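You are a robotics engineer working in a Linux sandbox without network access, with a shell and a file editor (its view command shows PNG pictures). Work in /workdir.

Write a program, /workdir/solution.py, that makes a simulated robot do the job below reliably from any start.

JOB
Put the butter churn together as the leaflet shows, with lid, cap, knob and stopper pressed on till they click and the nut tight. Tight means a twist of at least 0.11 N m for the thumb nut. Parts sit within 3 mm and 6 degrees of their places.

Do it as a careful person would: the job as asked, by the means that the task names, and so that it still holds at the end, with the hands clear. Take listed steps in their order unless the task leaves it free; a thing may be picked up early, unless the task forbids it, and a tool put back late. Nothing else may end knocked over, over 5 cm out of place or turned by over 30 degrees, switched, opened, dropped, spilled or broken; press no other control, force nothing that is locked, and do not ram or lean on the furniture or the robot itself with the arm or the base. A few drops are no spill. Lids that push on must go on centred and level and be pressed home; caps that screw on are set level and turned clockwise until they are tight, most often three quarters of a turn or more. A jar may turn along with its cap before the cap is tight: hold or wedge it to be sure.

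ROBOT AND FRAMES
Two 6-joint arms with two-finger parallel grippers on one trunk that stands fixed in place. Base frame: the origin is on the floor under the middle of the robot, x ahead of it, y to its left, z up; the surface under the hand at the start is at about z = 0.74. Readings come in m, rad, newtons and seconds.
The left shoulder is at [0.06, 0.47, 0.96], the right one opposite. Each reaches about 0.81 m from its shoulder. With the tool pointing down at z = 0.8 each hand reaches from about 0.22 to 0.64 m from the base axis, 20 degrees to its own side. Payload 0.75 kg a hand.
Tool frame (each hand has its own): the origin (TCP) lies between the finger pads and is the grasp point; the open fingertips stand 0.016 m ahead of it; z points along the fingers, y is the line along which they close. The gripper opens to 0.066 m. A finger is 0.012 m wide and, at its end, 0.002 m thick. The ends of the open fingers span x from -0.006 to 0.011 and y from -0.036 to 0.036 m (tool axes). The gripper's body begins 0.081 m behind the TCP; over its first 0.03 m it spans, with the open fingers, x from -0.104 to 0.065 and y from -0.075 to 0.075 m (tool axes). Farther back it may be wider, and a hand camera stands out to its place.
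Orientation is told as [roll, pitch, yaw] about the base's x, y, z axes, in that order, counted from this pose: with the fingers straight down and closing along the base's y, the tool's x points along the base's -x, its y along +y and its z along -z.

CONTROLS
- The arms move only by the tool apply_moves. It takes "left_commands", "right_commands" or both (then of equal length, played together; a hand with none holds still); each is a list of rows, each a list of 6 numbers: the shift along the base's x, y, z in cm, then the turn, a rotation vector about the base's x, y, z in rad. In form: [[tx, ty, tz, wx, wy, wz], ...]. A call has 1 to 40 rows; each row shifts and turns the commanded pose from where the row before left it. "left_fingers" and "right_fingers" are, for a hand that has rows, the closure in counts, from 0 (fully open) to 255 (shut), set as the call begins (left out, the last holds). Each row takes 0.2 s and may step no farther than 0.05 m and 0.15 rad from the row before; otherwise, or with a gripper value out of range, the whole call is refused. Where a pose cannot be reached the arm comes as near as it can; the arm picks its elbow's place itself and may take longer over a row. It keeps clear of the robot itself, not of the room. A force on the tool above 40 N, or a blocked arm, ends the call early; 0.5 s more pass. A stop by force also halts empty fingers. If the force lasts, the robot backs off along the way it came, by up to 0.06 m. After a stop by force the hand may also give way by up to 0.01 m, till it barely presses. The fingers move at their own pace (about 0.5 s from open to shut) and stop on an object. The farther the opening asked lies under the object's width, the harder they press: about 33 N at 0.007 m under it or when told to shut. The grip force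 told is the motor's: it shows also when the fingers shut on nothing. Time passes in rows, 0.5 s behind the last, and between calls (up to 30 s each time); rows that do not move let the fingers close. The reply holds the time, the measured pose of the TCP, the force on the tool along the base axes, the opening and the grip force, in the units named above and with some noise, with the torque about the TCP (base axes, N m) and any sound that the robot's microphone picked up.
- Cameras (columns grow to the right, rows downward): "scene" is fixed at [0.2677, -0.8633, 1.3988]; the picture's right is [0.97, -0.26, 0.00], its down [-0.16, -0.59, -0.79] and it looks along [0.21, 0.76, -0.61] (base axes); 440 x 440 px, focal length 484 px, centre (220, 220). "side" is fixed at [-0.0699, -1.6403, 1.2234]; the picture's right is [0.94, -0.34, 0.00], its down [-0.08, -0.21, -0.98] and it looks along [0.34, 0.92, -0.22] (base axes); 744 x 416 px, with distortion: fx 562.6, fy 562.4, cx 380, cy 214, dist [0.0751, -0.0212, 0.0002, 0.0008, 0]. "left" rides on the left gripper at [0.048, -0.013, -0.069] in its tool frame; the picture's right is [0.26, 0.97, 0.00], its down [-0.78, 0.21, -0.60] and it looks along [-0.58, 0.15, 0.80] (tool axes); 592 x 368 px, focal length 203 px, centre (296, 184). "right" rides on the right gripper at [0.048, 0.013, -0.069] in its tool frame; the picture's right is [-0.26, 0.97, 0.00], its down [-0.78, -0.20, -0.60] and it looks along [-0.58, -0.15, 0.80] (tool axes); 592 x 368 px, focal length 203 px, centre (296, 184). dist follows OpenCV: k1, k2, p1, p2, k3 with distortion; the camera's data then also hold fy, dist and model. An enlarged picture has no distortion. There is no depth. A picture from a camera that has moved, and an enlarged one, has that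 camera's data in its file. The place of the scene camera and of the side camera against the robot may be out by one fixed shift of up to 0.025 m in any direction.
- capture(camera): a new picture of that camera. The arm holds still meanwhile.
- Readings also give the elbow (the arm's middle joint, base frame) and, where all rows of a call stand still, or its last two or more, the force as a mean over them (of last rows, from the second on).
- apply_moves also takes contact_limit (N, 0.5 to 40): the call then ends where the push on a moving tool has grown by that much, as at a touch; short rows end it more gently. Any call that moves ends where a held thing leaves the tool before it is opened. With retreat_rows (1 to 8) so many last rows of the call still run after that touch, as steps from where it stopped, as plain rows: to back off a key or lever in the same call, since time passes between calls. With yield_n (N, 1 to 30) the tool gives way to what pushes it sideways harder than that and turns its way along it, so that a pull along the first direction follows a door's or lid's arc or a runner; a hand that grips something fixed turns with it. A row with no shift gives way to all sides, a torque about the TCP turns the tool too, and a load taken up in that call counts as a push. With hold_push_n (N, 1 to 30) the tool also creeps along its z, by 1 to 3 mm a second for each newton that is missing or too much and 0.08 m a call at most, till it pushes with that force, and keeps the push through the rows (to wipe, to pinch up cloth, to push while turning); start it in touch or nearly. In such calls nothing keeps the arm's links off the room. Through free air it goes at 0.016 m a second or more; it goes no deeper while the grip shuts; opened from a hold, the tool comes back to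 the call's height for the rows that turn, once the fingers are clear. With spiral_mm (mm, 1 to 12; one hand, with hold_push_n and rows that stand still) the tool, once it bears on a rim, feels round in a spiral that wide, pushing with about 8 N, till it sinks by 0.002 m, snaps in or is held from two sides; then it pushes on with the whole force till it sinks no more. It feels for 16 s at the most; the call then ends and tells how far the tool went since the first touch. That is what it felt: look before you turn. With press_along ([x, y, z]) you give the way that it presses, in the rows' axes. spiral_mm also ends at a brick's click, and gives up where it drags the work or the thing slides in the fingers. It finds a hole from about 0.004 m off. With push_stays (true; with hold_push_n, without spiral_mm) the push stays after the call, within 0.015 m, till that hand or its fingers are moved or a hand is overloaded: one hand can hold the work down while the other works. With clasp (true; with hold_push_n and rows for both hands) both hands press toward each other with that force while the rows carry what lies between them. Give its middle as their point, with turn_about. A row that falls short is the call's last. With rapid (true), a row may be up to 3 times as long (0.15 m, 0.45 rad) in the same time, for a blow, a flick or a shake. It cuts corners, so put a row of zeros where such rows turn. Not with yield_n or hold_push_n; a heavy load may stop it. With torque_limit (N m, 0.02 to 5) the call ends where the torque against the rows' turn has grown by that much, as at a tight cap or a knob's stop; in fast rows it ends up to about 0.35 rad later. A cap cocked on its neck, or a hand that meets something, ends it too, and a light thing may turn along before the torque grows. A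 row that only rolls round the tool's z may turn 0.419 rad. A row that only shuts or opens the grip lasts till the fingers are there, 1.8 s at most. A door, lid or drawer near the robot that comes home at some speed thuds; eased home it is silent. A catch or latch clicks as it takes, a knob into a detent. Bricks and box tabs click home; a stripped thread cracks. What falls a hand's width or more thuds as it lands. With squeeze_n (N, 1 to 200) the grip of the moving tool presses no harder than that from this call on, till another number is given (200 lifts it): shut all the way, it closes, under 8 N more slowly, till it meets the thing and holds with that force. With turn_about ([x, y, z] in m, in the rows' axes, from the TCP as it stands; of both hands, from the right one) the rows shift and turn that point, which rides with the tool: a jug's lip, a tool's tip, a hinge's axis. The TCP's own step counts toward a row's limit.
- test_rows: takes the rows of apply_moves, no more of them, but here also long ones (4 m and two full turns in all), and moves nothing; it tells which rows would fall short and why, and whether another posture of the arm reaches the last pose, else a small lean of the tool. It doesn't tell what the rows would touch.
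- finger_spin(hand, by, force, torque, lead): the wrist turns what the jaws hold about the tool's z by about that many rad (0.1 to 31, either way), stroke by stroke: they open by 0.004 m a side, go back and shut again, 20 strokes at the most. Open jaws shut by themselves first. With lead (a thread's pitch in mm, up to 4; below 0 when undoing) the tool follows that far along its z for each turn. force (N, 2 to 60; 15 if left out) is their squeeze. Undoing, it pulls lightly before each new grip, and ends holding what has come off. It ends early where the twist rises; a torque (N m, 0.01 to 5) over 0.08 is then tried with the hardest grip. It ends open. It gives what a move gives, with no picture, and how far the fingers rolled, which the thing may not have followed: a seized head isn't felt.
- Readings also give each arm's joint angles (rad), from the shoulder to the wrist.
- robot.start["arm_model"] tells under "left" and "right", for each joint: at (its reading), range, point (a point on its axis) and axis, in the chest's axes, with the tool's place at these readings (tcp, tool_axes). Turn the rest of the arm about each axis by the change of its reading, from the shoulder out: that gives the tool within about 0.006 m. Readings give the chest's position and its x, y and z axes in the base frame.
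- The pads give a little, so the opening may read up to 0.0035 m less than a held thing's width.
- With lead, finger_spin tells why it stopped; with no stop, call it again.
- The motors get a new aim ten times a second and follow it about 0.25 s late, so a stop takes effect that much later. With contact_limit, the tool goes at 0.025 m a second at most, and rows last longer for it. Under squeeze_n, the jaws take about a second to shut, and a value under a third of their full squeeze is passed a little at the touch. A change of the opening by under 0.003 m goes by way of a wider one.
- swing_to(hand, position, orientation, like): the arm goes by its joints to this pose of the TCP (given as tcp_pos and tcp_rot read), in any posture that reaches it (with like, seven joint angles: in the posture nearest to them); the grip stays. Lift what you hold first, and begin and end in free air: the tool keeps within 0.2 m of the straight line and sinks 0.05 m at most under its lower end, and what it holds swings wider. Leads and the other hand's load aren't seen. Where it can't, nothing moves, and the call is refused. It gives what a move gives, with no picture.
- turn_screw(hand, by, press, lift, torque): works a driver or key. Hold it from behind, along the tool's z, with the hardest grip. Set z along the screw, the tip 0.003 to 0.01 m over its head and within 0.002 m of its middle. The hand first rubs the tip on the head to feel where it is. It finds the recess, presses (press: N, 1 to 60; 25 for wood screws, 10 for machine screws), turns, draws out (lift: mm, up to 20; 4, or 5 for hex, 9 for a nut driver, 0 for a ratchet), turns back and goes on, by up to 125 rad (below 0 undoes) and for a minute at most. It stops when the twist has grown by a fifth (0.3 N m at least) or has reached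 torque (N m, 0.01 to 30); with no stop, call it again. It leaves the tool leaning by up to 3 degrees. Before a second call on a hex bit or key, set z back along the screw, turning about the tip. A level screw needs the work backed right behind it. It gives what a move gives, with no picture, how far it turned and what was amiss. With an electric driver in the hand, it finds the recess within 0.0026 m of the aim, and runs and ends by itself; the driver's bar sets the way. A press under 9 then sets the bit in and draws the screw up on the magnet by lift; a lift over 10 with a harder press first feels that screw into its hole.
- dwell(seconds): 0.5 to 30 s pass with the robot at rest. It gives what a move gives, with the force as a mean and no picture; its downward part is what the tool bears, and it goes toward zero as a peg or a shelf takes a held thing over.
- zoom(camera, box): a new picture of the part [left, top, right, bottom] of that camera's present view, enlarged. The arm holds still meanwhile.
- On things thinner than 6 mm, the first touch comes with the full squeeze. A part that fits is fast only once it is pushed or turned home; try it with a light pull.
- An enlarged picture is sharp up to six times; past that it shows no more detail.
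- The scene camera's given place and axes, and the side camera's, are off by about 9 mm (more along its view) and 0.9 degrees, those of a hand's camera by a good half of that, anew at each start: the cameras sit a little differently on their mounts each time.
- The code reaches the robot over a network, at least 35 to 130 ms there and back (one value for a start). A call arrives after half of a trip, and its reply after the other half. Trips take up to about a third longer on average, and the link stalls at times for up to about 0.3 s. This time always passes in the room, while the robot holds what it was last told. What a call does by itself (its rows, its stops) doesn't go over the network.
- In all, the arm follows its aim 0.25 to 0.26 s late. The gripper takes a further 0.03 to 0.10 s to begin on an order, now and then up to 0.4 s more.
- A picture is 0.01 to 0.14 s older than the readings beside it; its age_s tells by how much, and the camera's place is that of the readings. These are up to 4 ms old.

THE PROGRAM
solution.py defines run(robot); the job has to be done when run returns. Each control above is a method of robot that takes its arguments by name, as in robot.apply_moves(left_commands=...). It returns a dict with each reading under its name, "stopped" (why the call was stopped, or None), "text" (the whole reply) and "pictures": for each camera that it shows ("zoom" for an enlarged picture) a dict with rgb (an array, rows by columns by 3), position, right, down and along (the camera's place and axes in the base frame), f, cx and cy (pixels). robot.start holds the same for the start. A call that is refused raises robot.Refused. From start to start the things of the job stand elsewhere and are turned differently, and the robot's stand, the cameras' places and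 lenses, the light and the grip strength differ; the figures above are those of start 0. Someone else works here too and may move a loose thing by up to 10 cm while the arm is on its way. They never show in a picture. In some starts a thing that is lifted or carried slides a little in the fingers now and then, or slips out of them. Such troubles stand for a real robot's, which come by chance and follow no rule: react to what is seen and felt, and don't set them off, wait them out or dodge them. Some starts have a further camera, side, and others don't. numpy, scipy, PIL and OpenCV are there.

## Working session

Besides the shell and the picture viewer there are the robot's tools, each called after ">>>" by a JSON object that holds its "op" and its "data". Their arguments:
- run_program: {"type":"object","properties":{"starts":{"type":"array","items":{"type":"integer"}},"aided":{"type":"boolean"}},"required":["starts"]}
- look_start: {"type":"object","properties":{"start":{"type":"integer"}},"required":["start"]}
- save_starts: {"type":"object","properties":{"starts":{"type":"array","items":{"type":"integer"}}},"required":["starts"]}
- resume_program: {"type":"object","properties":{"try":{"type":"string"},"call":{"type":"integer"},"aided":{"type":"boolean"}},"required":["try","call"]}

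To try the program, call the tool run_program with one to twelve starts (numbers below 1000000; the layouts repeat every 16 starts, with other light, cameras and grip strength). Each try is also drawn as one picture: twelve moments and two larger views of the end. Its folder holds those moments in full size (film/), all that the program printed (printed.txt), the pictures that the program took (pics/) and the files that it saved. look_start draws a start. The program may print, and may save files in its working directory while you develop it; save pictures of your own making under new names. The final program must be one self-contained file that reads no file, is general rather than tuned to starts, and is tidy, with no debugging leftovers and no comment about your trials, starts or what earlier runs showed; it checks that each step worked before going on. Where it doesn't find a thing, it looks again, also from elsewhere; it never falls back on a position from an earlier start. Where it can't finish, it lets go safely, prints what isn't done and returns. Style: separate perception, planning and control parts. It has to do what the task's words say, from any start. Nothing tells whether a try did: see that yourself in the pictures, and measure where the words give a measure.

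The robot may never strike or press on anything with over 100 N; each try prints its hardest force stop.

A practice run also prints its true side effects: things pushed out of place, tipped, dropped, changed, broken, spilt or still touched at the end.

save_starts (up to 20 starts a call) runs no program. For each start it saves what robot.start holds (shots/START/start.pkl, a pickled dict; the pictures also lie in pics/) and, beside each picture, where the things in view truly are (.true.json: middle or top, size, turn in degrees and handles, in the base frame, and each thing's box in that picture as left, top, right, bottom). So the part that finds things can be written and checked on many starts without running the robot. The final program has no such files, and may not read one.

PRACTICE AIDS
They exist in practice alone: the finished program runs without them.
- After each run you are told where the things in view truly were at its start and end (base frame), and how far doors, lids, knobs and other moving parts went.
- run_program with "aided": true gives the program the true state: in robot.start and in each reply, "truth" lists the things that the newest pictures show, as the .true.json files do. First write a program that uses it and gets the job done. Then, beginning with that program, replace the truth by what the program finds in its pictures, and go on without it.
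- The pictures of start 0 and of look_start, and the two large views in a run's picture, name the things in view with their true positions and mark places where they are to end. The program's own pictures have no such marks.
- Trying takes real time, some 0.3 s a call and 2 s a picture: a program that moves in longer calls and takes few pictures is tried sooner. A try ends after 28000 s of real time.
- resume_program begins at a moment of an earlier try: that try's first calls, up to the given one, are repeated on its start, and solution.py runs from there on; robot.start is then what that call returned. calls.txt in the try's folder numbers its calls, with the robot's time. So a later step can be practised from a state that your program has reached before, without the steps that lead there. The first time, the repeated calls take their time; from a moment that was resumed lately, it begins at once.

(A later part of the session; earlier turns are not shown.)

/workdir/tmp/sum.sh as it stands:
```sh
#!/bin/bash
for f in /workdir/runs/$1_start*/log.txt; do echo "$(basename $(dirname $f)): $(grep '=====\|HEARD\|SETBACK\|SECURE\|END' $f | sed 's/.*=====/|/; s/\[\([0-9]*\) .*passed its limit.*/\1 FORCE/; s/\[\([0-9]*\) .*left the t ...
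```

>>> {"op": "run_program", "data": {"starts": [48,49,50,51,52,53,54,56,57,58,61,62], "aided": true}}

```text
start 48: the program ran to its end; ended at 996 s after 571 calls; force stops 0; side effects: none; picture: runs/050_start48/film.png
truly, at the start (base frame, m): churn jar middle [0.438, -0.024, 0.805], turned 177.0 degrees; churn paddle middle [0.423, 0.212, 0.822], turned 142.0 degrees; small gear middle [0.576, -0.279, 0.753], turned -115.0 degrees; crank wheel middle [0.628, -0.395, 0.771], turned 19.0 degrees; churn lid middle [0.442, 0.406, 0.777], turned -101.0 degrees; shaft cap middle [0.461, -0.371, 0.754], turned 146.0 degrees; thumb nut middle [0.622, -0.189, 0.754], turned 154.0 degrees; crank knob middle [0.658, -0.096, 0.756], turned -125.0 degrees; filler stopper middle [0.559, -0.525, 0.751], turned -61.0 degrees; parts board middle [0.535, 0.319, 0.753], turned -84.0 degrees; parts board middle [0.572, -0.337, 0.744], turned -90.0 degrees
truly, at the end (base frame, m): churn jar middle [0.273, -0.007, 0.805], turned -166.0 degrees; churn paddle middle [0.273, -0.007, 0.822], turned 108.0 degrees; small gear middle [0.273, -0.008, 0.883], turned -71.0 degrees; crank wheel middle [0.246, -0.021, 0.902], turned -44.0 degrees; churn lid middle [0.273, -0.008, 0.892], turned -175.0 degrees; shaft cap middle [0.273, -0.007, 0.895], turned -163.0 degrees; thumb nut middle [0.235, -0.011, 0.916], turned 166.0 degrees; crank knob middle [0.272, -0.046, 0.924], turned 113.0 degrees; filler stopper middle [0.307, -0.005, 0.89], turned -12.0 degrees; parts board middle [0.535, 0.319, 0.753], turned -84.0 degrees; parts board middle [0.572, -0.337, 0.744], turned -90.0 degrees
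the churn is put together

start 49: the program ran to its end; ended at 768 s after 469 calls; force stops 0; side effects: none; picture: runs/050_start49/film.png
truly, at the start (base frame, m): churn jar middle [0.62, -0.094, 0.805], turned -51.0 degrees; churn paddle middle [0.465, -0.034, 0.814], turned 102.0 degrees; small gear middle [0.471, -0.328, 0.753], turned 141.0 degrees; crank wheel middle [0.661, -0.487, 0.771], turned -104.0 degrees; churn lid middle [0.44, 0.326, 0.777], turned 58.0 degrees; shaft cap middle [0.607, -0.575, 0.754], turned 28.0 degrees; thumb nut middle [0.42, -0.29, 0.751], turned -47.0 degrees; crank knob middle [0.657, -0.208, 0.756], turned 104.0 degrees; filler stopper middle [0.642, -0.347, 0.759], turned 122.0 degrees; parts board middle [0.537, 0.21, 0.753], turned -92.0 degrees; parts board middle [0.555, -0.455, 0.744], turned -93.0 degrees
truly, at the end (base frame, m): churn jar middle [0.275, -0.003, 0.805], turned -32.0 degrees; churn paddle middle [0.275, -0.003, 0.822], turned 119.0 degrees; small gear middle [0.275, -0.003, 0.883], turned 115.0 degrees; crank wheel middle [0.249, -0.013, 0.901], turned -37.0 degrees; churn lid middle [0.275, -0.003, 0.891], turned -179.0 degrees; shaft cap middle [0.275, -0.003, 0.895], turned 119.0 degrees; thumb nut middle [0.213, 0.036, 0.746], turned 55.0 degrees; crank knob middle [0.657, -0.208, 0.756], turned 104.0 degrees; filler stopper middle [0.642, -0.347, 0.759], turned 122.0 degrees; parts board middle [0.555, -0.455, 0.744], turned -93.0 degrees
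stopped: the left hand cannot take the nut
not done: nut, knob, stopper

start 50: the program ran to its end; ended at 1018 s after 532 calls; force stops 0; side effects: none; picture: runs/050_start50/film.png
truly, at the start (base frame, m): churn jar middle [0.478, -0.152, 0.805], turned 96.0 degrees; churn paddle middle [0.625, -0.029, 0.814], turned 91.0 degrees; small gear middle [0.569, -0.163, 0.745], turned 171.0 degrees; crank wheel middle [0.631, -0.504, 0.771], turned -131.0 degrees; churn lid middle [0.492, 0.31, 0.777], turned 45.0 degrees; shaft cap middle [0.527, -0.529, 0.754], turned 119.0 degrees; thumb nut middle [0.484, -0.46, 0.754], turned -9.0 degrees; crank knob middle [0.788, -0.417, 0.756], turned -24.0 degrees; filler stopper middle [0.42, -0.397, 0.759], turned -57.0 degrees; parts board middle [0.534, 0.222, 0.753], turned -106.0 degrees; parts board middle [0.557, -0.481, 0.744], turned -84.0 degrees
truly, at the end (base frame, m): churn jar middle [0.26, 0.003, 0.805], turned 131.0 degrees; churn paddle middle [0.26, 0.003, 0.822], turned -164.0 degrees; small gear middle [0.26, 0.004, 0.883], turned -164.0 degrees; crank wheel middle [0.234, -0.01, 0.901], turned -43.0 degrees; churn lid middle [0.26, 0.003, 0.891], turned -175.0 degrees; shaft cap middle [0.26, 0.003, 0.895], turned -176.0 degrees; thumb nut middle [0.223, 0.0, 0.915], turned 137.0 degrees; crank knob middle [0.26, -0.034, 0.923], turned -142.0 degrees; filler stopper middle [0.294, 0.006, 0.889], turned -36.0 degrees; parts board middle [0.557, -0.481, 0.744], turned -84.0 degrees
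the churn is put together

start 51: the program ran to its end; ended at 1166 s after 659 calls; force stops 0; side effects: none; picture: runs/050_start51/film.png
truly, at the start (base frame, m): churn jar middle [0.397, 0.076, 0.805], turned 124.0 degrees; churn paddle middle [0.642, 0.29, 0.822], turned 9.0 degrees; small gear middle [0.561, -0.293, 0.753], turned 34.0 degrees; crank wheel middle [0.711, -0.268, 0.771], turned -158.0 degrees; churn lid middle [0.463, 0.386, 0.777], turned -175.0 degrees; shaft cap middle [0.642, -0.16, 0.754], turned -116.0 degrees; thumb nut middle [0.565, -0.147, 0.754], turned -143.0 degrees; crank knob middle [0.641, 0.087, 0.756], turned 166.0 degrees; filler stopper middle [0.586, -0.361, 0.759], turned 24.0 degrees; parts board middle [0.561, -0.23, 0.744], turned -93.0 degrees; parts board middle [0.539, 0.411, 0.753], turned -81.0 degrees
truly, at the end (base frame, m): churn jar middle [0.266, -0.003, 0.805], turned 111.0 degrees; churn paddle middle [0.266, -0.003, 0.822], turned -49.0 degrees; small gear middle [0.266, -0.003, 0.883], turned 41.0 degrees; crank wheel middle [0.237, 0.007, 0.902], turned 54.0 degrees; churn lid middle [0.266, -0.003, 0.892], turned -177.0 degrees; shaft cap middle [0.266, -0.003, 0.895], turned 67.0 degrees; thumb nut middle [0.228, -0.005, 0.916], turned -108.0 degrees; crank knob middle [0.257, 0.036, 0.924], turned -20.0 degrees; filler stopper middle [0.3, -0.001, 0.89], turned 57.0 degrees; parts board middle [0.539, 0.411, 0.753], turned -81.0 degrees; checked cloth middle [0.387, -0.745, 0.754]
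the churn is put together

start 52: the program ran to its end; ended at 1059 s after 592 calls; force stops 0; side effects: none; picture: runs/050_start52/film.png
truly, at the start (base frame, m): churn jar middle [0.438, -0.094, 0.805], turned 179.0 degrees; churn paddle middle [0.615, 0.005, 0.814], turned 43.0 degrees; small gear middle [0.587, -0.335, 0.753], turned -98.0 degrees; crank wheel middle [0.742, -0.347, 0.763], turned -171.0 degrees; churn lid middle [0.48, 0.356, 0.777], turned -36.0 degrees; shaft cap middle [0.566, -0.117, 0.746], turned -109.0 degrees; thumb nut middle [0.409, -0.221, 0.754], turned 61.0 degrees; crank knob middle [0.622, -0.123, 0.756], turned -123.0 degrees; filler stopper middle [0.452, -0.373, 0.759], turned -175.0 degrees; parts board middle [0.539, -0.356, 0.744], turned -98.0 degrees
truly, at the end (base frame, m): churn jar middle [0.272, -0.011, 0.805], turned -162.0 degrees; churn paddle middle [0.272, -0.011, 0.822], turned 135.0 degrees; small gear middle [0.272, -0.011, 0.883], turned -135.0 degrees; crank wheel middle [0.246, -0.024, 0.901], turned -41.0 degrees; churn lid middle [0.272, -0.011, 0.891], turned -175.0 degrees; shaft cap middle [0.272, -0.011, 0.895], turned 102.0 degrees; thumb nut middle [0.234, -0.014, 0.915], turned 142.0 degrees; crank knob middle [0.273, -0.047, 0.923], turned 65.0 degrees; filler stopper middle [0.306, -0.008, 0.889], turned -148.0 degrees; parts board middle [0.539, -0.356, 0.744], turned -98.0 degrees; parts board middle [0.556, 0.277, 0.753], turned -94.0 degrees
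the churn is put together

start 53: the program ran to its end; ended at 644 s after 426 calls; force stops 0; side effects: none; picture: runs/050_start53/film.png
truly, at the start (base frame, m): churn jar middle [0.4, -0.065, 0.805], turned 91.0 degrees; churn paddle middle [0.506, 0.089, 0.814], turned 30.0 degrees; small gear middle [0.643, -0.385, 0.753], turned 85.0 degrees; crank wheel middle [0.435, -0.434, 0.771], turned -58.0 degrees; churn lid middle [0.516, 0.374, 0.777], turned -101.0 degrees; shaft cap middle [0.441, -0.338, 0.754], turned 63.0 degrees; thumb nut middle [0.643, -0.492, 0.754], turned -78.0 degrees; crank knob middle [0.6, -0.002, 0.756], turned 149.0 degrees; filler stopper middle [0.696, -0.327, 0.759], turned -175.0 degrees; parts board middle [0.567, 0.295, 0.753], turned -90.0 degrees
truly, at the end (base frame, m): churn jar middle [0.272, -0.001, 0.805], turned 107.0 degrees; churn paddle middle [0.272, -0.002, 0.822], turned 3.0 degrees; small gear middle [0.272, -0.001, 0.883], turned 91.0 degrees; crank wheel middle [0.246, -0.013, 0.901], turned -39.0 degrees; churn lid middle [0.272, -0.001, 0.891], turned -177.0 degrees; shaft cap middle [0.272, -0.002, 0.895], turned 96.0 degrees; thumb nut middle [0.228, 0.091, 0.746], turned -96.0 degrees; crank knob middle [0.6, -0.002, 0.756], turned 149.0 degrees; filler stopper middle [0.696, -0.327, 0.759], turned -175.0 degrees; parts board middle [0.559, -0.371, 0.744], turned -86.0 degrees; parts board middle [0.567, 0.295, 0.753], turned -90.0 degrees
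stopped: the right hand cannot take the nut
not done: nut, knob, stopper

start 54: the program ran to its end; ended at 921 s after 568 calls; force stops 0; side effects: none; picture: runs/050_start54/film.png
truly, at the start (base frame, m): churn jar middle [0.572, -0.01, 0.805], turned -92.0 degrees; churn paddle middle [0.587, 0.163, 0.822], turned -116.0 degrees; small gear middle [0.462, 0.017, 0.745], turned 86.0 degrees; crank wheel middle [0.537, -0.386, 0.771], turned -161.0 degrees; churn lid middle [0.512, 0.284, 0.777], turned 75.0 degrees; shaft cap middle [0.368, -0.457, 0.746], turned -175.0 degrees; thumb nut middle [0.541, -0.165, 0.754], turned 0.0 degrees; crank knob middle [0.504, -0.128, 0.756], turned 160.0 degrees; filler stopper middle [0.622, -0.417, 0.759], turned -58.0 degrees; parts board middle [0.56, 0.298, 0.753], turned -90.0 degrees; parts board middle [0.572, -0.287, 0.744], turned -90.0 degrees
truly, at the end (base frame, m): churn jar middle [0.275, -0.003, 0.805], turned 49.0 degrees; churn paddle middle [0.275, -0.003, 0.822], turned -152.0 degrees; small gear middle [0.275, -0.003, 0.883], turned -158.0 degrees; crank wheel middle [0.246, -0.013, 0.901], turned -54.0 degrees; churn lid middle [0.275, -0.003, 0.891], turned 177.0 degrees; shaft cap middle [0.275, -0.003, 0.895], turned -131.0 degrees; thumb nut middle [0.226, 0.042, 0.753], turned -138.0 degrees; crank knob middle [0.3, -0.251, 0.756], turned 160.0 degrees; filler stopper middle [0.622, -0.419, 0.759], turned -58.0 degrees; parts board middle [0.56, 0.298, 0.753], turned -90.0 degrees; parts board middle [0.573, -0.288, 0.744], turned -90.0 degrees; checked cloth middle [0.387, -0.795, 0.754]
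stopped: the left hand cannot take the nut
not done: nut, knob, stopper

start 56: the program ran to its end; ended at 1139 s after 638 calls; force stops 0; side effects: none; picture: runs/050_start56/film.png
truly, at the start (base frame, m): churn jar middle [0.429, 0.103, 0.805], turned -63.0 degrees; churn paddle middle [0.57, 0.241, 0.822], turned -3.0 degrees; small gear middle [0.557, -0.203, 0.753], turned 137.0 degrees; crank wheel middle [0.746, -0.21, 0.766], turned 42.0 degrees; churn lid middle [0.601, 0.376, 0.777], turned 110.0 degrees; shaft cap middle [0.532, -0.272, 0.754], turned -166.0 degrees; thumb nut middle [0.451, -0.297, 0.754], turned 45.0 degrees; crank knob middle [0.563, 0.079, 0.756], turned -148.0 degrees; filler stopper middle [0.59, -0.355, 0.759], turned 17.0 degrees; parts board middle [0.572, -0.237, 0.744], turned -90.0 degrees; parts board middle [0.566, 0.354, 0.753], turned -89.0 degrees
truly, at the end (base frame, m): churn jar middle [0.267, -0.01, 0.805], turned -78.0 degrees; churn paddle middle [0.267, -0.01, 0.822], turned -46.0 degrees; small gear middle [0.266, -0.01, 0.883], turned 134.0 degrees; crank wheel middle [0.237, 0.0, 0.901], turned 55.0 degrees; churn lid middle [0.267, -0.01, 0.891], turned -176.0 degrees; shaft cap middle [0.267, -0.01, 0.895], turned -134.0 degrees; thumb nut middle [0.229, -0.012, 0.915], turned 113.0 degrees; crank knob middle [0.258, 0.029, 0.923], turned -16.0 degrees; filler stopper middle [0.3, -0.008, 0.889], turned 51.0 degrees; checked cloth middle [0.387, -0.745, 0.754]; parts board middle [0.566, 0.355, 0.753], turned -89.0 degrees
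the churn is put together

start 57: the program ran to its end; ended at 1487 s after 797 calls; force stops 0; side effects: none; picture: runs/050_start57/film.png
truly, at the start (base frame, m): churn jar middle [0.491, 0.114, 0.805], turned -38.0 degrees; churn paddle middle [0.59, 0.279, 0.822], turned -155.0 degrees; small gear middle [0.679, 0.17, 0.745], turned 120.0 degrees; crank wheel middle [0.612, -0.336, 0.771], turned -129.0 degrees; churn lid middle [0.604, 0.442, 0.777], turned -37.0 degrees; shaft cap middle [0.399, -0.016, 0.746], turned -150.0 degrees; thumb nut middle [0.609, -0.211, 0.754], turned -110.0 degrees; crank knob middle [0.527, -0.217, 0.764], turned -120.0 degrees; filler stopper middle [0.41, -0.309, 0.759], turned -4.0 degrees; parts board middle [0.551, -0.234, 0.744], turned -92.0 degrees; red tape gun middle [0.441, 0.977, 0.769], turned 10.0 degrees
truly, at the end (base frame, m): churn jar middle [0.272, 0.002, 0.805], turned -68.0 degrees; churn paddle middle [0.272, 0.003, 0.822], turned 3.0 degrees; small gear middle [0.272, 0.003, 0.883], turned 178.0 degrees; crank wheel middle [0.248, 0.012, 0.901], turned 24.0 degrees; churn lid middle [0.272, 0.002, 0.891], turned 175.0 degrees; shaft cap middle [0.272, 0.003, 0.895], turned 56.0 degrees; thumb nut middle [0.235, 0.006, 0.915], turned 170.0 degrees; crank knob middle [0.527, -0.217, 0.764], turned -120.0 degrees; filler stopper middle [0.41, -0.309, 0.759], turned -4.0 degrees; parts board middle [0.539, 0.406, 0.753], turned -99.0 degrees; checked cloth middle [0.387, -0.745, 0.754]
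stopped: the left hand has no room there
not done: nut, knob, stopper

start 58: the program ran to its end; ended at 1009 s after 563 calls; force stops 0; side effects: none; picture: runs/050_start58/film.png
truly, at the start (base frame, m): churn jar middle [0.5, 0.012, 0.805], turned -163.0 degrees; churn paddle middle [0.663, -0.073, 0.814], turned 122.0 degrees; small gear middle [0.611, -0.354, 0.753], turned -53.0 degrees; crank wheel middle [0.451, -0.476, 0.771], turned 164.0 degrees; churn lid middle [0.496, 0.22, 0.777], turned 105.0 degrees; shaft cap middle [0.732, -0.41, 0.754], turned -107.0 degrees; thumb nut middle [0.578, -0.217, 0.754], turned 12.0 degrees; crank knob middle [0.518, -0.222, 0.764], turned 87.0 degrees; filler stopper middle [0.552, -0.408, 0.759], turned 166.0 degrees; parts board middle [0.609, -0.363, 0.744], turned -94.0 degrees; parts board middle [0.612, 0.317, 0.753], turned -89.0 degrees
truly, at the end (base frame, m): churn jar middle [0.257, -0.011, 0.805], turned -178.0 degrees; churn paddle middle [0.257, -0.011, 0.822], turned -97.0 degrees; small gear middle [0.257, -0.011, 0.883], turned 83.0 degrees; crank wheel middle [0.23, -0.025, 0.901], turned -47.0 degrees; churn lid middle [0.257, -0.011, 0.891], turned -177.0 degrees; shaft cap middle [0.257, -0.011, 0.895], turned 105.0 degrees; thumb nut middle [0.219, -0.013, 0.915], turned -168.0 degrees; crank knob middle [0.254, -0.05, 0.923], turned 129.0 degrees; filler stopper middle [0.291, -0.009, 0.889], turned -161.0 degrees; parts board middle [0.609, -0.363, 0.744], turned -94.0 degrees
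the churn is put together

start 61: the program ran to its end; ended at 1327 s after 727 calls; force stops 0; side effects: none; picture: runs/050_start61/film.png
truly, at the start (base frame, m): churn jar middle [0.517, 0.014, 0.805], turned -95.0 degrees; churn paddle middle [0.618, 0.369, 0.822], turned 123.0 degrees; small gear middle [0.439, -0.256, 0.753], turned 36.0 degrees; crank wheel middle [0.452, -0.473, 0.771], turned -33.0 degrees; churn lid middle [0.475, 0.239, 0.777], turned 83.0 degrees; shaft cap middle [0.529, -0.081, 0.746], turned -43.0 degrees; thumb nut middle [0.58, -0.419, 0.754], turned -176.0 degrees; crank knob middle [0.423, -0.119, 0.756], turned 2.0 degrees; filler stopper middle [0.687, -0.209, 0.759], turned 23.0 degrees; parts board middle [0.572, -0.337, 0.744], turned -90.0 degrees; parts board middle [0.555, 0.296, 0.753], turned -86.0 degrees
truly, at the end (base frame, m): churn jar middle [0.272, -0.007, 0.805], turned -132.0 degrees; churn paddle middle [0.272, -0.007, 0.822], turned 71.0 degrees; small gear middle [0.272, -0.007, 0.883], turned -20.0 degrees; crank wheel middle [0.245, -0.017, 0.902], turned -48.0 degrees; churn lid middle [0.273, -0.007, 0.892], turned 178.0 degrees; shaft cap middle [0.272, -0.007, 0.895], turned 132.0 degrees; thumb nut middle [0.234, -0.006, 0.916], turned 167.0 degrees; crank knob middle [0.423, -0.119, 0.756], turned 2.0 degrees; filler stopper middle [0.687, -0.209, 0.759], turned 23.0 degrees; parts board middle [0.572, -0.337, 0.744], turned -90.0 degrees; parts board middle [0.555, 0.296, 0.753], turned -86.0 degrees
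stopped: the nut is not where it was
not done: nut, knob, stopper

start 62: the program ran to its end; ended at 1017 s after 550 calls; force stops 0; side effects: none; picture: runs/050_start62/film.png
truly, at the start (base frame, m): churn jar middle [0.587, 0.033, 0.805], turned -116.0 degrees; churn paddle middle [0.436, 0.137, 0.814], turned 115.0 degrees; small gear middle [0.466, -0.046, 0.745], turned -100.0 degrees; crank wheel middle [0.508, -0.397, 0.769], turned 3.0 degrees; churn lid middle [0.414, 0.425, 0.777], turned -89.0 degrees; shaft cap middle [0.639, -0.147, 0.754], turned 75.0 degrees; thumb nut middle [0.513, -0.152, 0.754], turned 10.0 degrees; crank knob middle [0.595, -0.105, 0.764], turned 34.0 degrees; filler stopper middle [0.621, -0.314, 0.759], turned -110.0 degrees; parts board middle [0.572, -0.237, 0.744], turned -90.0 degrees; parts board middle [0.545, 0.395, 0.753], turned -87.0 degrees
truly, at the end (base frame, m): churn jar middle [0.27, -0.01, 0.805], turned -153.0 degrees; churn paddle middle [0.27, -0.01, 0.822], turned 95.0 degrees; small gear middle [0.27, -0.011, 0.883], turned -175.0 degrees; crank wheel middle [0.244, -0.022, 0.902], turned -39.0 degrees; churn lid middle [0.27, -0.01, 0.892], turned -176.0 degrees; shaft cap middle [0.27, -0.01, 0.895], turned -102.0 degrees; thumb nut middle [0.232, -0.013, 0.916], turned 109.0 degrees; crank knob middle [0.272, -0.045, 0.924], turned -155.0 degrees; filler stopper middle [0.304, -0.008, 0.89], turned -105.0 degrees; parts board middle [0.545, 0.395, 0.753], turned -87.0 degrees; checked cloth middle [0.387, -0.745, 0.754]
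the churn is put together
```

```bash
cd /workdir; tmp/sum.sh 050; for s in 49 53 54; do echo == $s; sed -n '/===== nut/,$p' runs/050_start$s/log.txt | grep -v 'lean\|truth \(jar\|paddle\|gear\|cap\|leaflet\|knob\|stopper\|wheel\)' | grep -B14 -A14 'first press' | cut -c1-150 | head -50; done
```

```text
050_start48: | jar | paddle | lid 159 snap | gear | cap 253 snap | wheel | nut | knob 530 snap | stopper 564 snap END cpu 93 
050_start49: | jar | paddle | lid 166 snap | gear 180 ! the gear is not where it was | cap 267 snap | wheel | nut 374 thud 395 ! the nut has shifted 409 ! the nut has shifted 421 ! the nut has shifted 431 ! the nut is not where it was 454 ! the left hand cannot take the nut 460 ! the left hand cannot take the nut 466 ! the left hand cannot take the nut END cpu 114 
050_start50: | jar | paddle | lid 132 ! the lid is not where it was 181 snap | gear | cap 258 snap | wheel | nut | knob 484 snap | stopper 526 snap END cpu 96 
050_start51: | jar 70 ! the jar is not where it was | paddle | lid 168 snap | gear | cap 290 snap | wheel | nut | knob 616 snap | stopper 652 snap END cpu 114 
050_start52: | jar | paddle 87 ! the paddle is not where it was | lid 178 snap | gear | cap 288 snap | wheel | nut | knob 549 snap | stopper 585 snap END cpu 96 
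050_start53: | jar | paddle | lid 157 snap | gear | cap 238 snap | wheel | nut 326 thud 345 ! the nut has shifted 357 ! the nut is not where it was 383 ! the right hand cannot take the nut 393 ! the right hand cannot take the nut 403 ! the right hand cannot take the nut 413 ! the right hand cannot take the nut 423 ! the right hand cannot take the nut END cpu 95 
050_start54: | jar 65 ! the knob is in the way 103 ! the jar is not where it was | paddle | lid 232 snap | gear | cap 348 snap | wheel | nut 452 thud 471 ! the nut has shifted 483 ! the nut is not where it was 508 ! the nut is not where it was 529 ! the left hand cannot take the nut 536 ! the left hand cannot take the nut 544 ! the nut is not where it was 565 ! the left hand cannot take the nut END cpu 130 
050_start56: | jar | paddle | lid 170 snap | gear | cap 255 snap | wheel | nut | knob 573 snap | stopper SECURE stopper 3 4 632 snap END cpu 116 
050_start57: | jar | paddle | lid 204 snap | gear | cap 323 snap | wheel | nut 447 thud 466 ! the nut has shifted 478 ! the nut is not where it was 770 ! the nut does not get tight 781 ! the wheel is not where it was 790 ! the left hand has no room there 792 ! the left hand has no room there 794 ! the left hand has no room there END cpu 118 
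050_start58: | jar | paddle | lid 169 snap | gear | cap 281 snap | wheel | nut | knob 521 snap | stopper 556 snap END cpu 97 
050_start61: | jar | paddle | lid 150 snap | gear | cap 271 snap | wheel | nut 375 ! the nut has shifted 387 ! the nut is not where it was 634 ! the nut does not get tight 674 ! the nut is not in the grip 686 ! the nut is not where it was 705 ! the nut is not where it was 722 ! the nut is not where it was END cpu 117 
050_start62: | jar | paddle | lid 149 snap | gear | cap 274 snap | wheel | nut | knob 509 snap | stopper 543 snap END cpu 79 
== 49
[357 559s] sight lid 0.74 0.66 n408 [272.3  -2.2 861.5] tilt 0.4 yaw -179.0 v118
[358 559s] sight lid 0.74 0.64 n408 [272.8  -2.  861.8] tilt 0.1 yaw -179.0 v119
[360 559s]   INSPECT wheel 0.65 0.95 n463 [ 0.3 -0.2 -0.8] tilt 0.9 yaw 140.2 v121
[361 559s]   load 0.80 0.83 [ 1.2 -0.1 19.1] tilt 179.2 yaw -85.3 0.0247 v122
[363 567s] track lid 0.78 0.71 n343 [273.   -1.8 861.7] tilt 0.1 yaw -179.1 v123
[363 567s]   miss [ 1.06  0.5  -6.72] 0.1
[365 569s] track lid 0.79 0.69 n334 [273.   -2.  861.8] tilt 0.1 yaw -179.0 v124
[365 569s]   miss [ 0.45  0.79 -0.  ] 0.0
[366 569s]   load 0.78 0.92 [ 1.3 -0.1 19. ] tilt 179.5 yaw -85.3 0.0247 v125
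[367 572s]   lower 8.0 [0.63 1.46 0.25] [1.  4.8 8.6]
[368 572s]   load 0.82 0.92 [ 1.2 -0.  19.1] tilt 179.5 yaw -85.3 0.0246 v126
[369 572s] track lid 0.79 0.70 n315 [272.7  -1.8 861.9] tilt 0.1 yaw -179.0 v127
[369 572s]   REL nut [0.1 0.3 7.2] tilt 0.5 yaw -0.2
[369 572s]    truth nut [0.237, -0.003, 0.922] -4.0 tilt 0 [0.916, 0.928]
[371 576s]   first press [ -4.  -11.3  -5.1] [234.5   0.1 937.6]
[373 588s]   first stroke [-0.1 -0.5 -1.5] [235.3   2.2 938.7] 2.839346802339235
[374 589s]   > apply_moves None HEARD thud
[374 589s]   first open [3.  7.  2.2] [235.7   1.8 938.6] 0.0381
[375 589s] sight lid 0.77 0.76 n309 [274.6  -2.8 862.5] tilt 0.4 yaw -178.8 v128
[375 589s]   first height [0.22 6.42 1.17]
[375 589s]    truth nut [0.213, 0.036, 0.746] 55.0 tilt 0 [0.74, 0.752]
[375 589s]    truth lid [0.275, -0.003, 0.891] -180.0 tilt 0 [0.862, 0.92]
[381 608s] sight lid 0.70 0.87 n342 [264.2  -2.5 848.3] tilt 0.9 yaw 179.6 v129
[383 613s] sight lid 0.70 0.84 n427 [263.3  -2.5 849. ] tilt 0.2 yaw 179.0 v130
[385 616s] sight lid 0.70 0.83 n417 [263.5  -2.5 849.3] tilt 0.1 yaw 179.1 v131
[385 616s]   miss [ 0.71 -0.38 -2.19] 0.3
[387 619s] sight lid 0.70 0.90 n421 [263.2  -2.4 849. ] tilt 0.0 yaw 179.0 v132
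[387 619s]   miss [-0.57 -0.14  0.54] 0.2
[391 624s] track nut 0.24 0.98 n153 [244.6  -1.  909.9] tilt 5.8 yaw -177.9 v133
== 53
[311 478s] track lid 0.76 0.73 n388 [273.3  -1.8 858.7] tilt 0.3 yaw -176.3 v105
[311 478s]   miss [-0.37 -0.49 -8.44] 0.2
[313 480s] track lid 0.83 0.76 n349 [273.3  -1.7 859. ] tilt 0.2 yaw -176.4 v106
[313 480s]   miss [1.18 1.51 1.36] 0.3
[315 482s] track lid 0.81 0.77 n349 [273.1  -1.6 858.9] tilt 0.2 yaw -176.4 v107
[315 482s]   miss [ 0.94  0.9  -0.42] 0.3
[316 482s]   load 0.73 0.85 [-0.1 -0.4 19. ] tilt 178.2 yaw 177.6 0.0251 v108
[317 485s]   lower 8.0 [0.17 1.77 1.85] [ -6.  -15.8  -2.5]
[318 487s]   lower 3.8 [0.11 1.78 0.85] [ 4.5 18.7  2.9]
[319 488s]   lower 2.9 [-0.07  1.76  1.05] [ 4.4 13.9  0. ]
[320 488s]   load 0.72 0.87 [ 0.4 -0.3 18.7] tilt 178.9 yaw 177.6 0.0251 v109
[321 488s] track lid 0.81 0.77 n345 [272.9  -1.7 858.6] tilt 0.2 yaw -176.5 v110
[321 488s]   REL nut [-0.2 -0.3  7.9] tilt 1.0 yaw -0.4
[321 488s]    truth nut [0.234, -0.003, 0.922] 61.0 tilt 0 [0.916, 0.929]
[323 492s]   first press [-0.7 -2.6 -1.5] [234.9  -2.1 935.1]
[325 503s]   first stroke [1.1 1.7 0.1] [235.8  -0.3 937.3] 2.836930480792115
[326 505s]   > apply_moves None HEARD thud
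[326 505s]   first open [0.4 2.2 1.3] [235.8  -0.2 937.3] 0.0382
[327 505s] sight lid 0.77 0.73 n354 [274.5  -1.7 859.6] tilt 0.9 yaw -176.2 v111
[327 505s]   first height [0.54 5.53 2.27]
[327 505s]    truth nut [0.228, 0.091, 0.746] -96.0 tilt 0 [0.74, 0.752]
[327 505s]    truth lid [0.272, -0.001, 0.891] -177.0 tilt 0 [0.862, 0.92]
[333 524s] sight lid 0.76 0.82 n372 [262.1  -4.4 848.4] tilt 0.8 yaw -177.7 v112
[335 528s] sight lid 0.68 0.78 n440 [261.5  -3.  848.5] tilt 0.2 yaw -178.3 v113
[337 531s] sight lid 0.69 0.82 n415 [260.8  -2.8 848.6] tilt 0.0 yaw -178.4 v114
[337 531s]   miss [ 0.88 -0.23 -0.51] 0.3
[341 536s] track nut 0.23 0.93 n161 [242.9  -4.6 903.9] tilt 5.1 yaw -176.1 v115
[345 544s] SETBACK the nut has shifted 
[345 544s]    truth lid [0.272, -0.001, 0.891] -177.0 tilt 0 [0.862, 0.92]
== 54
[437 691s] track lid 0.74 0.74 n389 [274.3   0.6 861.9] tilt 0.1 yaw 177.8 v150
[437 691s]   miss [-0.82 -0.65 -7.7 ] 0.1
[439 694s] track lid 0.79 0.76 n349 [274.4   0.8 861.8] tilt 0.1 yaw 177.8 v151
[439 694s]   miss [ 0.99  1.2  -1.01] 0.5
[441 696s] track lid 0.79 0.74 n348 [274.1   0.8 861.8] tilt 0.1 yaw 177.8 v152
[441 696s]   miss [0.94 1.49 0.05] 0.3
[443 698s] track lid 0.78 0.75 n349 [274.2   0.8 861.8] tilt 0.1 yaw 177.8 v153
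[443 698s]   miss [0.12 1.14 0.79] 0.3
[444 698s]   load 0.77 0.88 [ 1.3 -0.2 17.9] tilt 179.2 yaw -148.0 0.025 v154
[445 701s]   lower 8.0 [0.08 0.8  0.19] [-1.9 -5.   4.5]
[446 701s]   load 0.78 0.94 [ 1.4 -0.1 17.8] tilt 179.2 yaw -147.9 0.025 v155
[447 701s] track lid 0.81 0.80 n345 [273.9   1.2 861.8] tilt 0.1 yaw 177.6 v156
[447 701s]   REL nut [-0.8  0.2  7.1] tilt 0.2 yaw 0.3
[447 701s]    truth nut [0.237, -0.001, 0.922] 101.0 tilt 0 [0.916, 0.928]
[449 704s]   first press [ -4.  -10.7  -5. ] [234.8   4.3 935.1]
[451 715s]   first stroke [3.6 5.7 0.9] [235.5   6.5 937.4] 2.835113239716941
[452 717s]   > apply_moves None HEARD thud
[452 717s]   first open [4.1 7.9 1.9] [235.4   6.3 937.2] 0.0384
[453 717s] sight lid 0.80 0.86 n361 [275.5   0.  862.1] tilt 0.8 yaw 178.1 v157
[453 717s]   first height [-0.64  6.08  0.25]
[453 717s]    truth nut [0.225, 0.042, 0.753] -138.0 tilt 90 [0.736, 0.77]
[453 717s]    truth lid [0.275, -0.003, 0.891] 177.0 tilt 0 [0.862, 0.92]
[459 736s] sight lid 0.54 0.74 n684 [287.3  -2.4 873.5] tilt 1.4 yaw -179.8 v158
[461 739s] sight lid 0.68 0.83 n436 [286.8  -2.  873.5] tilt 0.1 yaw 178.9 v159
[463 742s] sight lid 0.66 0.82 n416 [286.9  -1.9 873.2] tilt 0.0 yaw 178.8 v160
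[463 742s]   miss [ 0.71 -0.03  0.36] 0.5
[467 747s] track nut 0.27 0.75 n185 [242.7   3.8 914.6] tilt 4.0 yaw 178.4 v161
[471 755s] SETBACK the nut has shifted 
[471 755s]    truth lid [0.275, -0.003, 0.891] 177.0 tilt 0 [0.862, 0.92]
```

```bash
cd /workdir; ls; wc -l src/*.py; cat build.sh build_final.sh tmp/sum.sh
```

```text
an5.py
build.sh
build_final.sh
calib.py
calib_shapes.py
dv.py
exp1.py
exp2.py
exp3.py
exp4.py
exp5.py
exp6.py
exp7.py
exp8.py
job1.py
job2.py
job3.py
job4.py
job5.py
job6.py
job7.py
ld.py
meas.py
pics
runs
shots
solution.py
src
src_036
src_037
src_040
src_045
src_047
src_048
src_049
src_050
src_old
start0
tmp
tools.py
   195 src/a_geometry.py
   164 src/b2_parts.py
   189 src/b_shapes.py
    77 src/base0.py
   169 src/c2_search.py
   230 src/c3_eye.py
   162 src/c_fit.py
   221 src/d_plan.py
    73 src/dev.py
   201 src/e_control.py
   495 src/f_hand.py
   638 src/g_job.py
  2814 total
#!/bin/bash
# usage: build.sh [resume.pkl|-] [until]
R=None; [ -n "$1" ] && [ "$1" != "-" ] && R="'/workdir/$1'"
cat src/a_geometry.py src/b_shapes.py src/b2_parts.py src/c_fit.py src/c2_search.py src/c3_eye.py src/d_plan.py src/e_control.py src/f_hand.py src/g_job.py src/dev.py > solution.py
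echo "RESUME=$R; UNTIL='$2'" >> solution.py
python3 -c "import solution"
#!/bin/bash
cat src/a_geometry.py src/b_shapes.py src/b2_parts.py src/c_fit.py src/c2_search.py src/c3_eye.py src/d_plan.py src/e_control.py src/f_hand.py src/g_job.py | grep -v '#dev$' > solution.py
python3 -c "import solution"
#!/bin/bash
for f in /workdir/runs/$1_start*/log.txt; do echo "$(basename $(dirname $f)): $(grep '=====\|HEARD\|SETBACK\|SECURE\|END' $f | sed 's/.*=====/|/; s/\[\([0-9]*\) .*passed its limit.*/\1 FORCE/; s/\[\([0-9]*\) .*left the tool.*HEARD/\1 LOST/; s/\[\([0-9]*\) .*HEARD None//; s/\[\([0-9]*\) .*HEARD/\1/; s/\[\([0-9]*\) .*SETBACK/\1 !/; s/.*\(SECURE\)/\1/; s/.*END.*cpu/END cpu/' | tr '\n' ' ' | sed 's/  */ /g' | cut -c1-600)"; done
```

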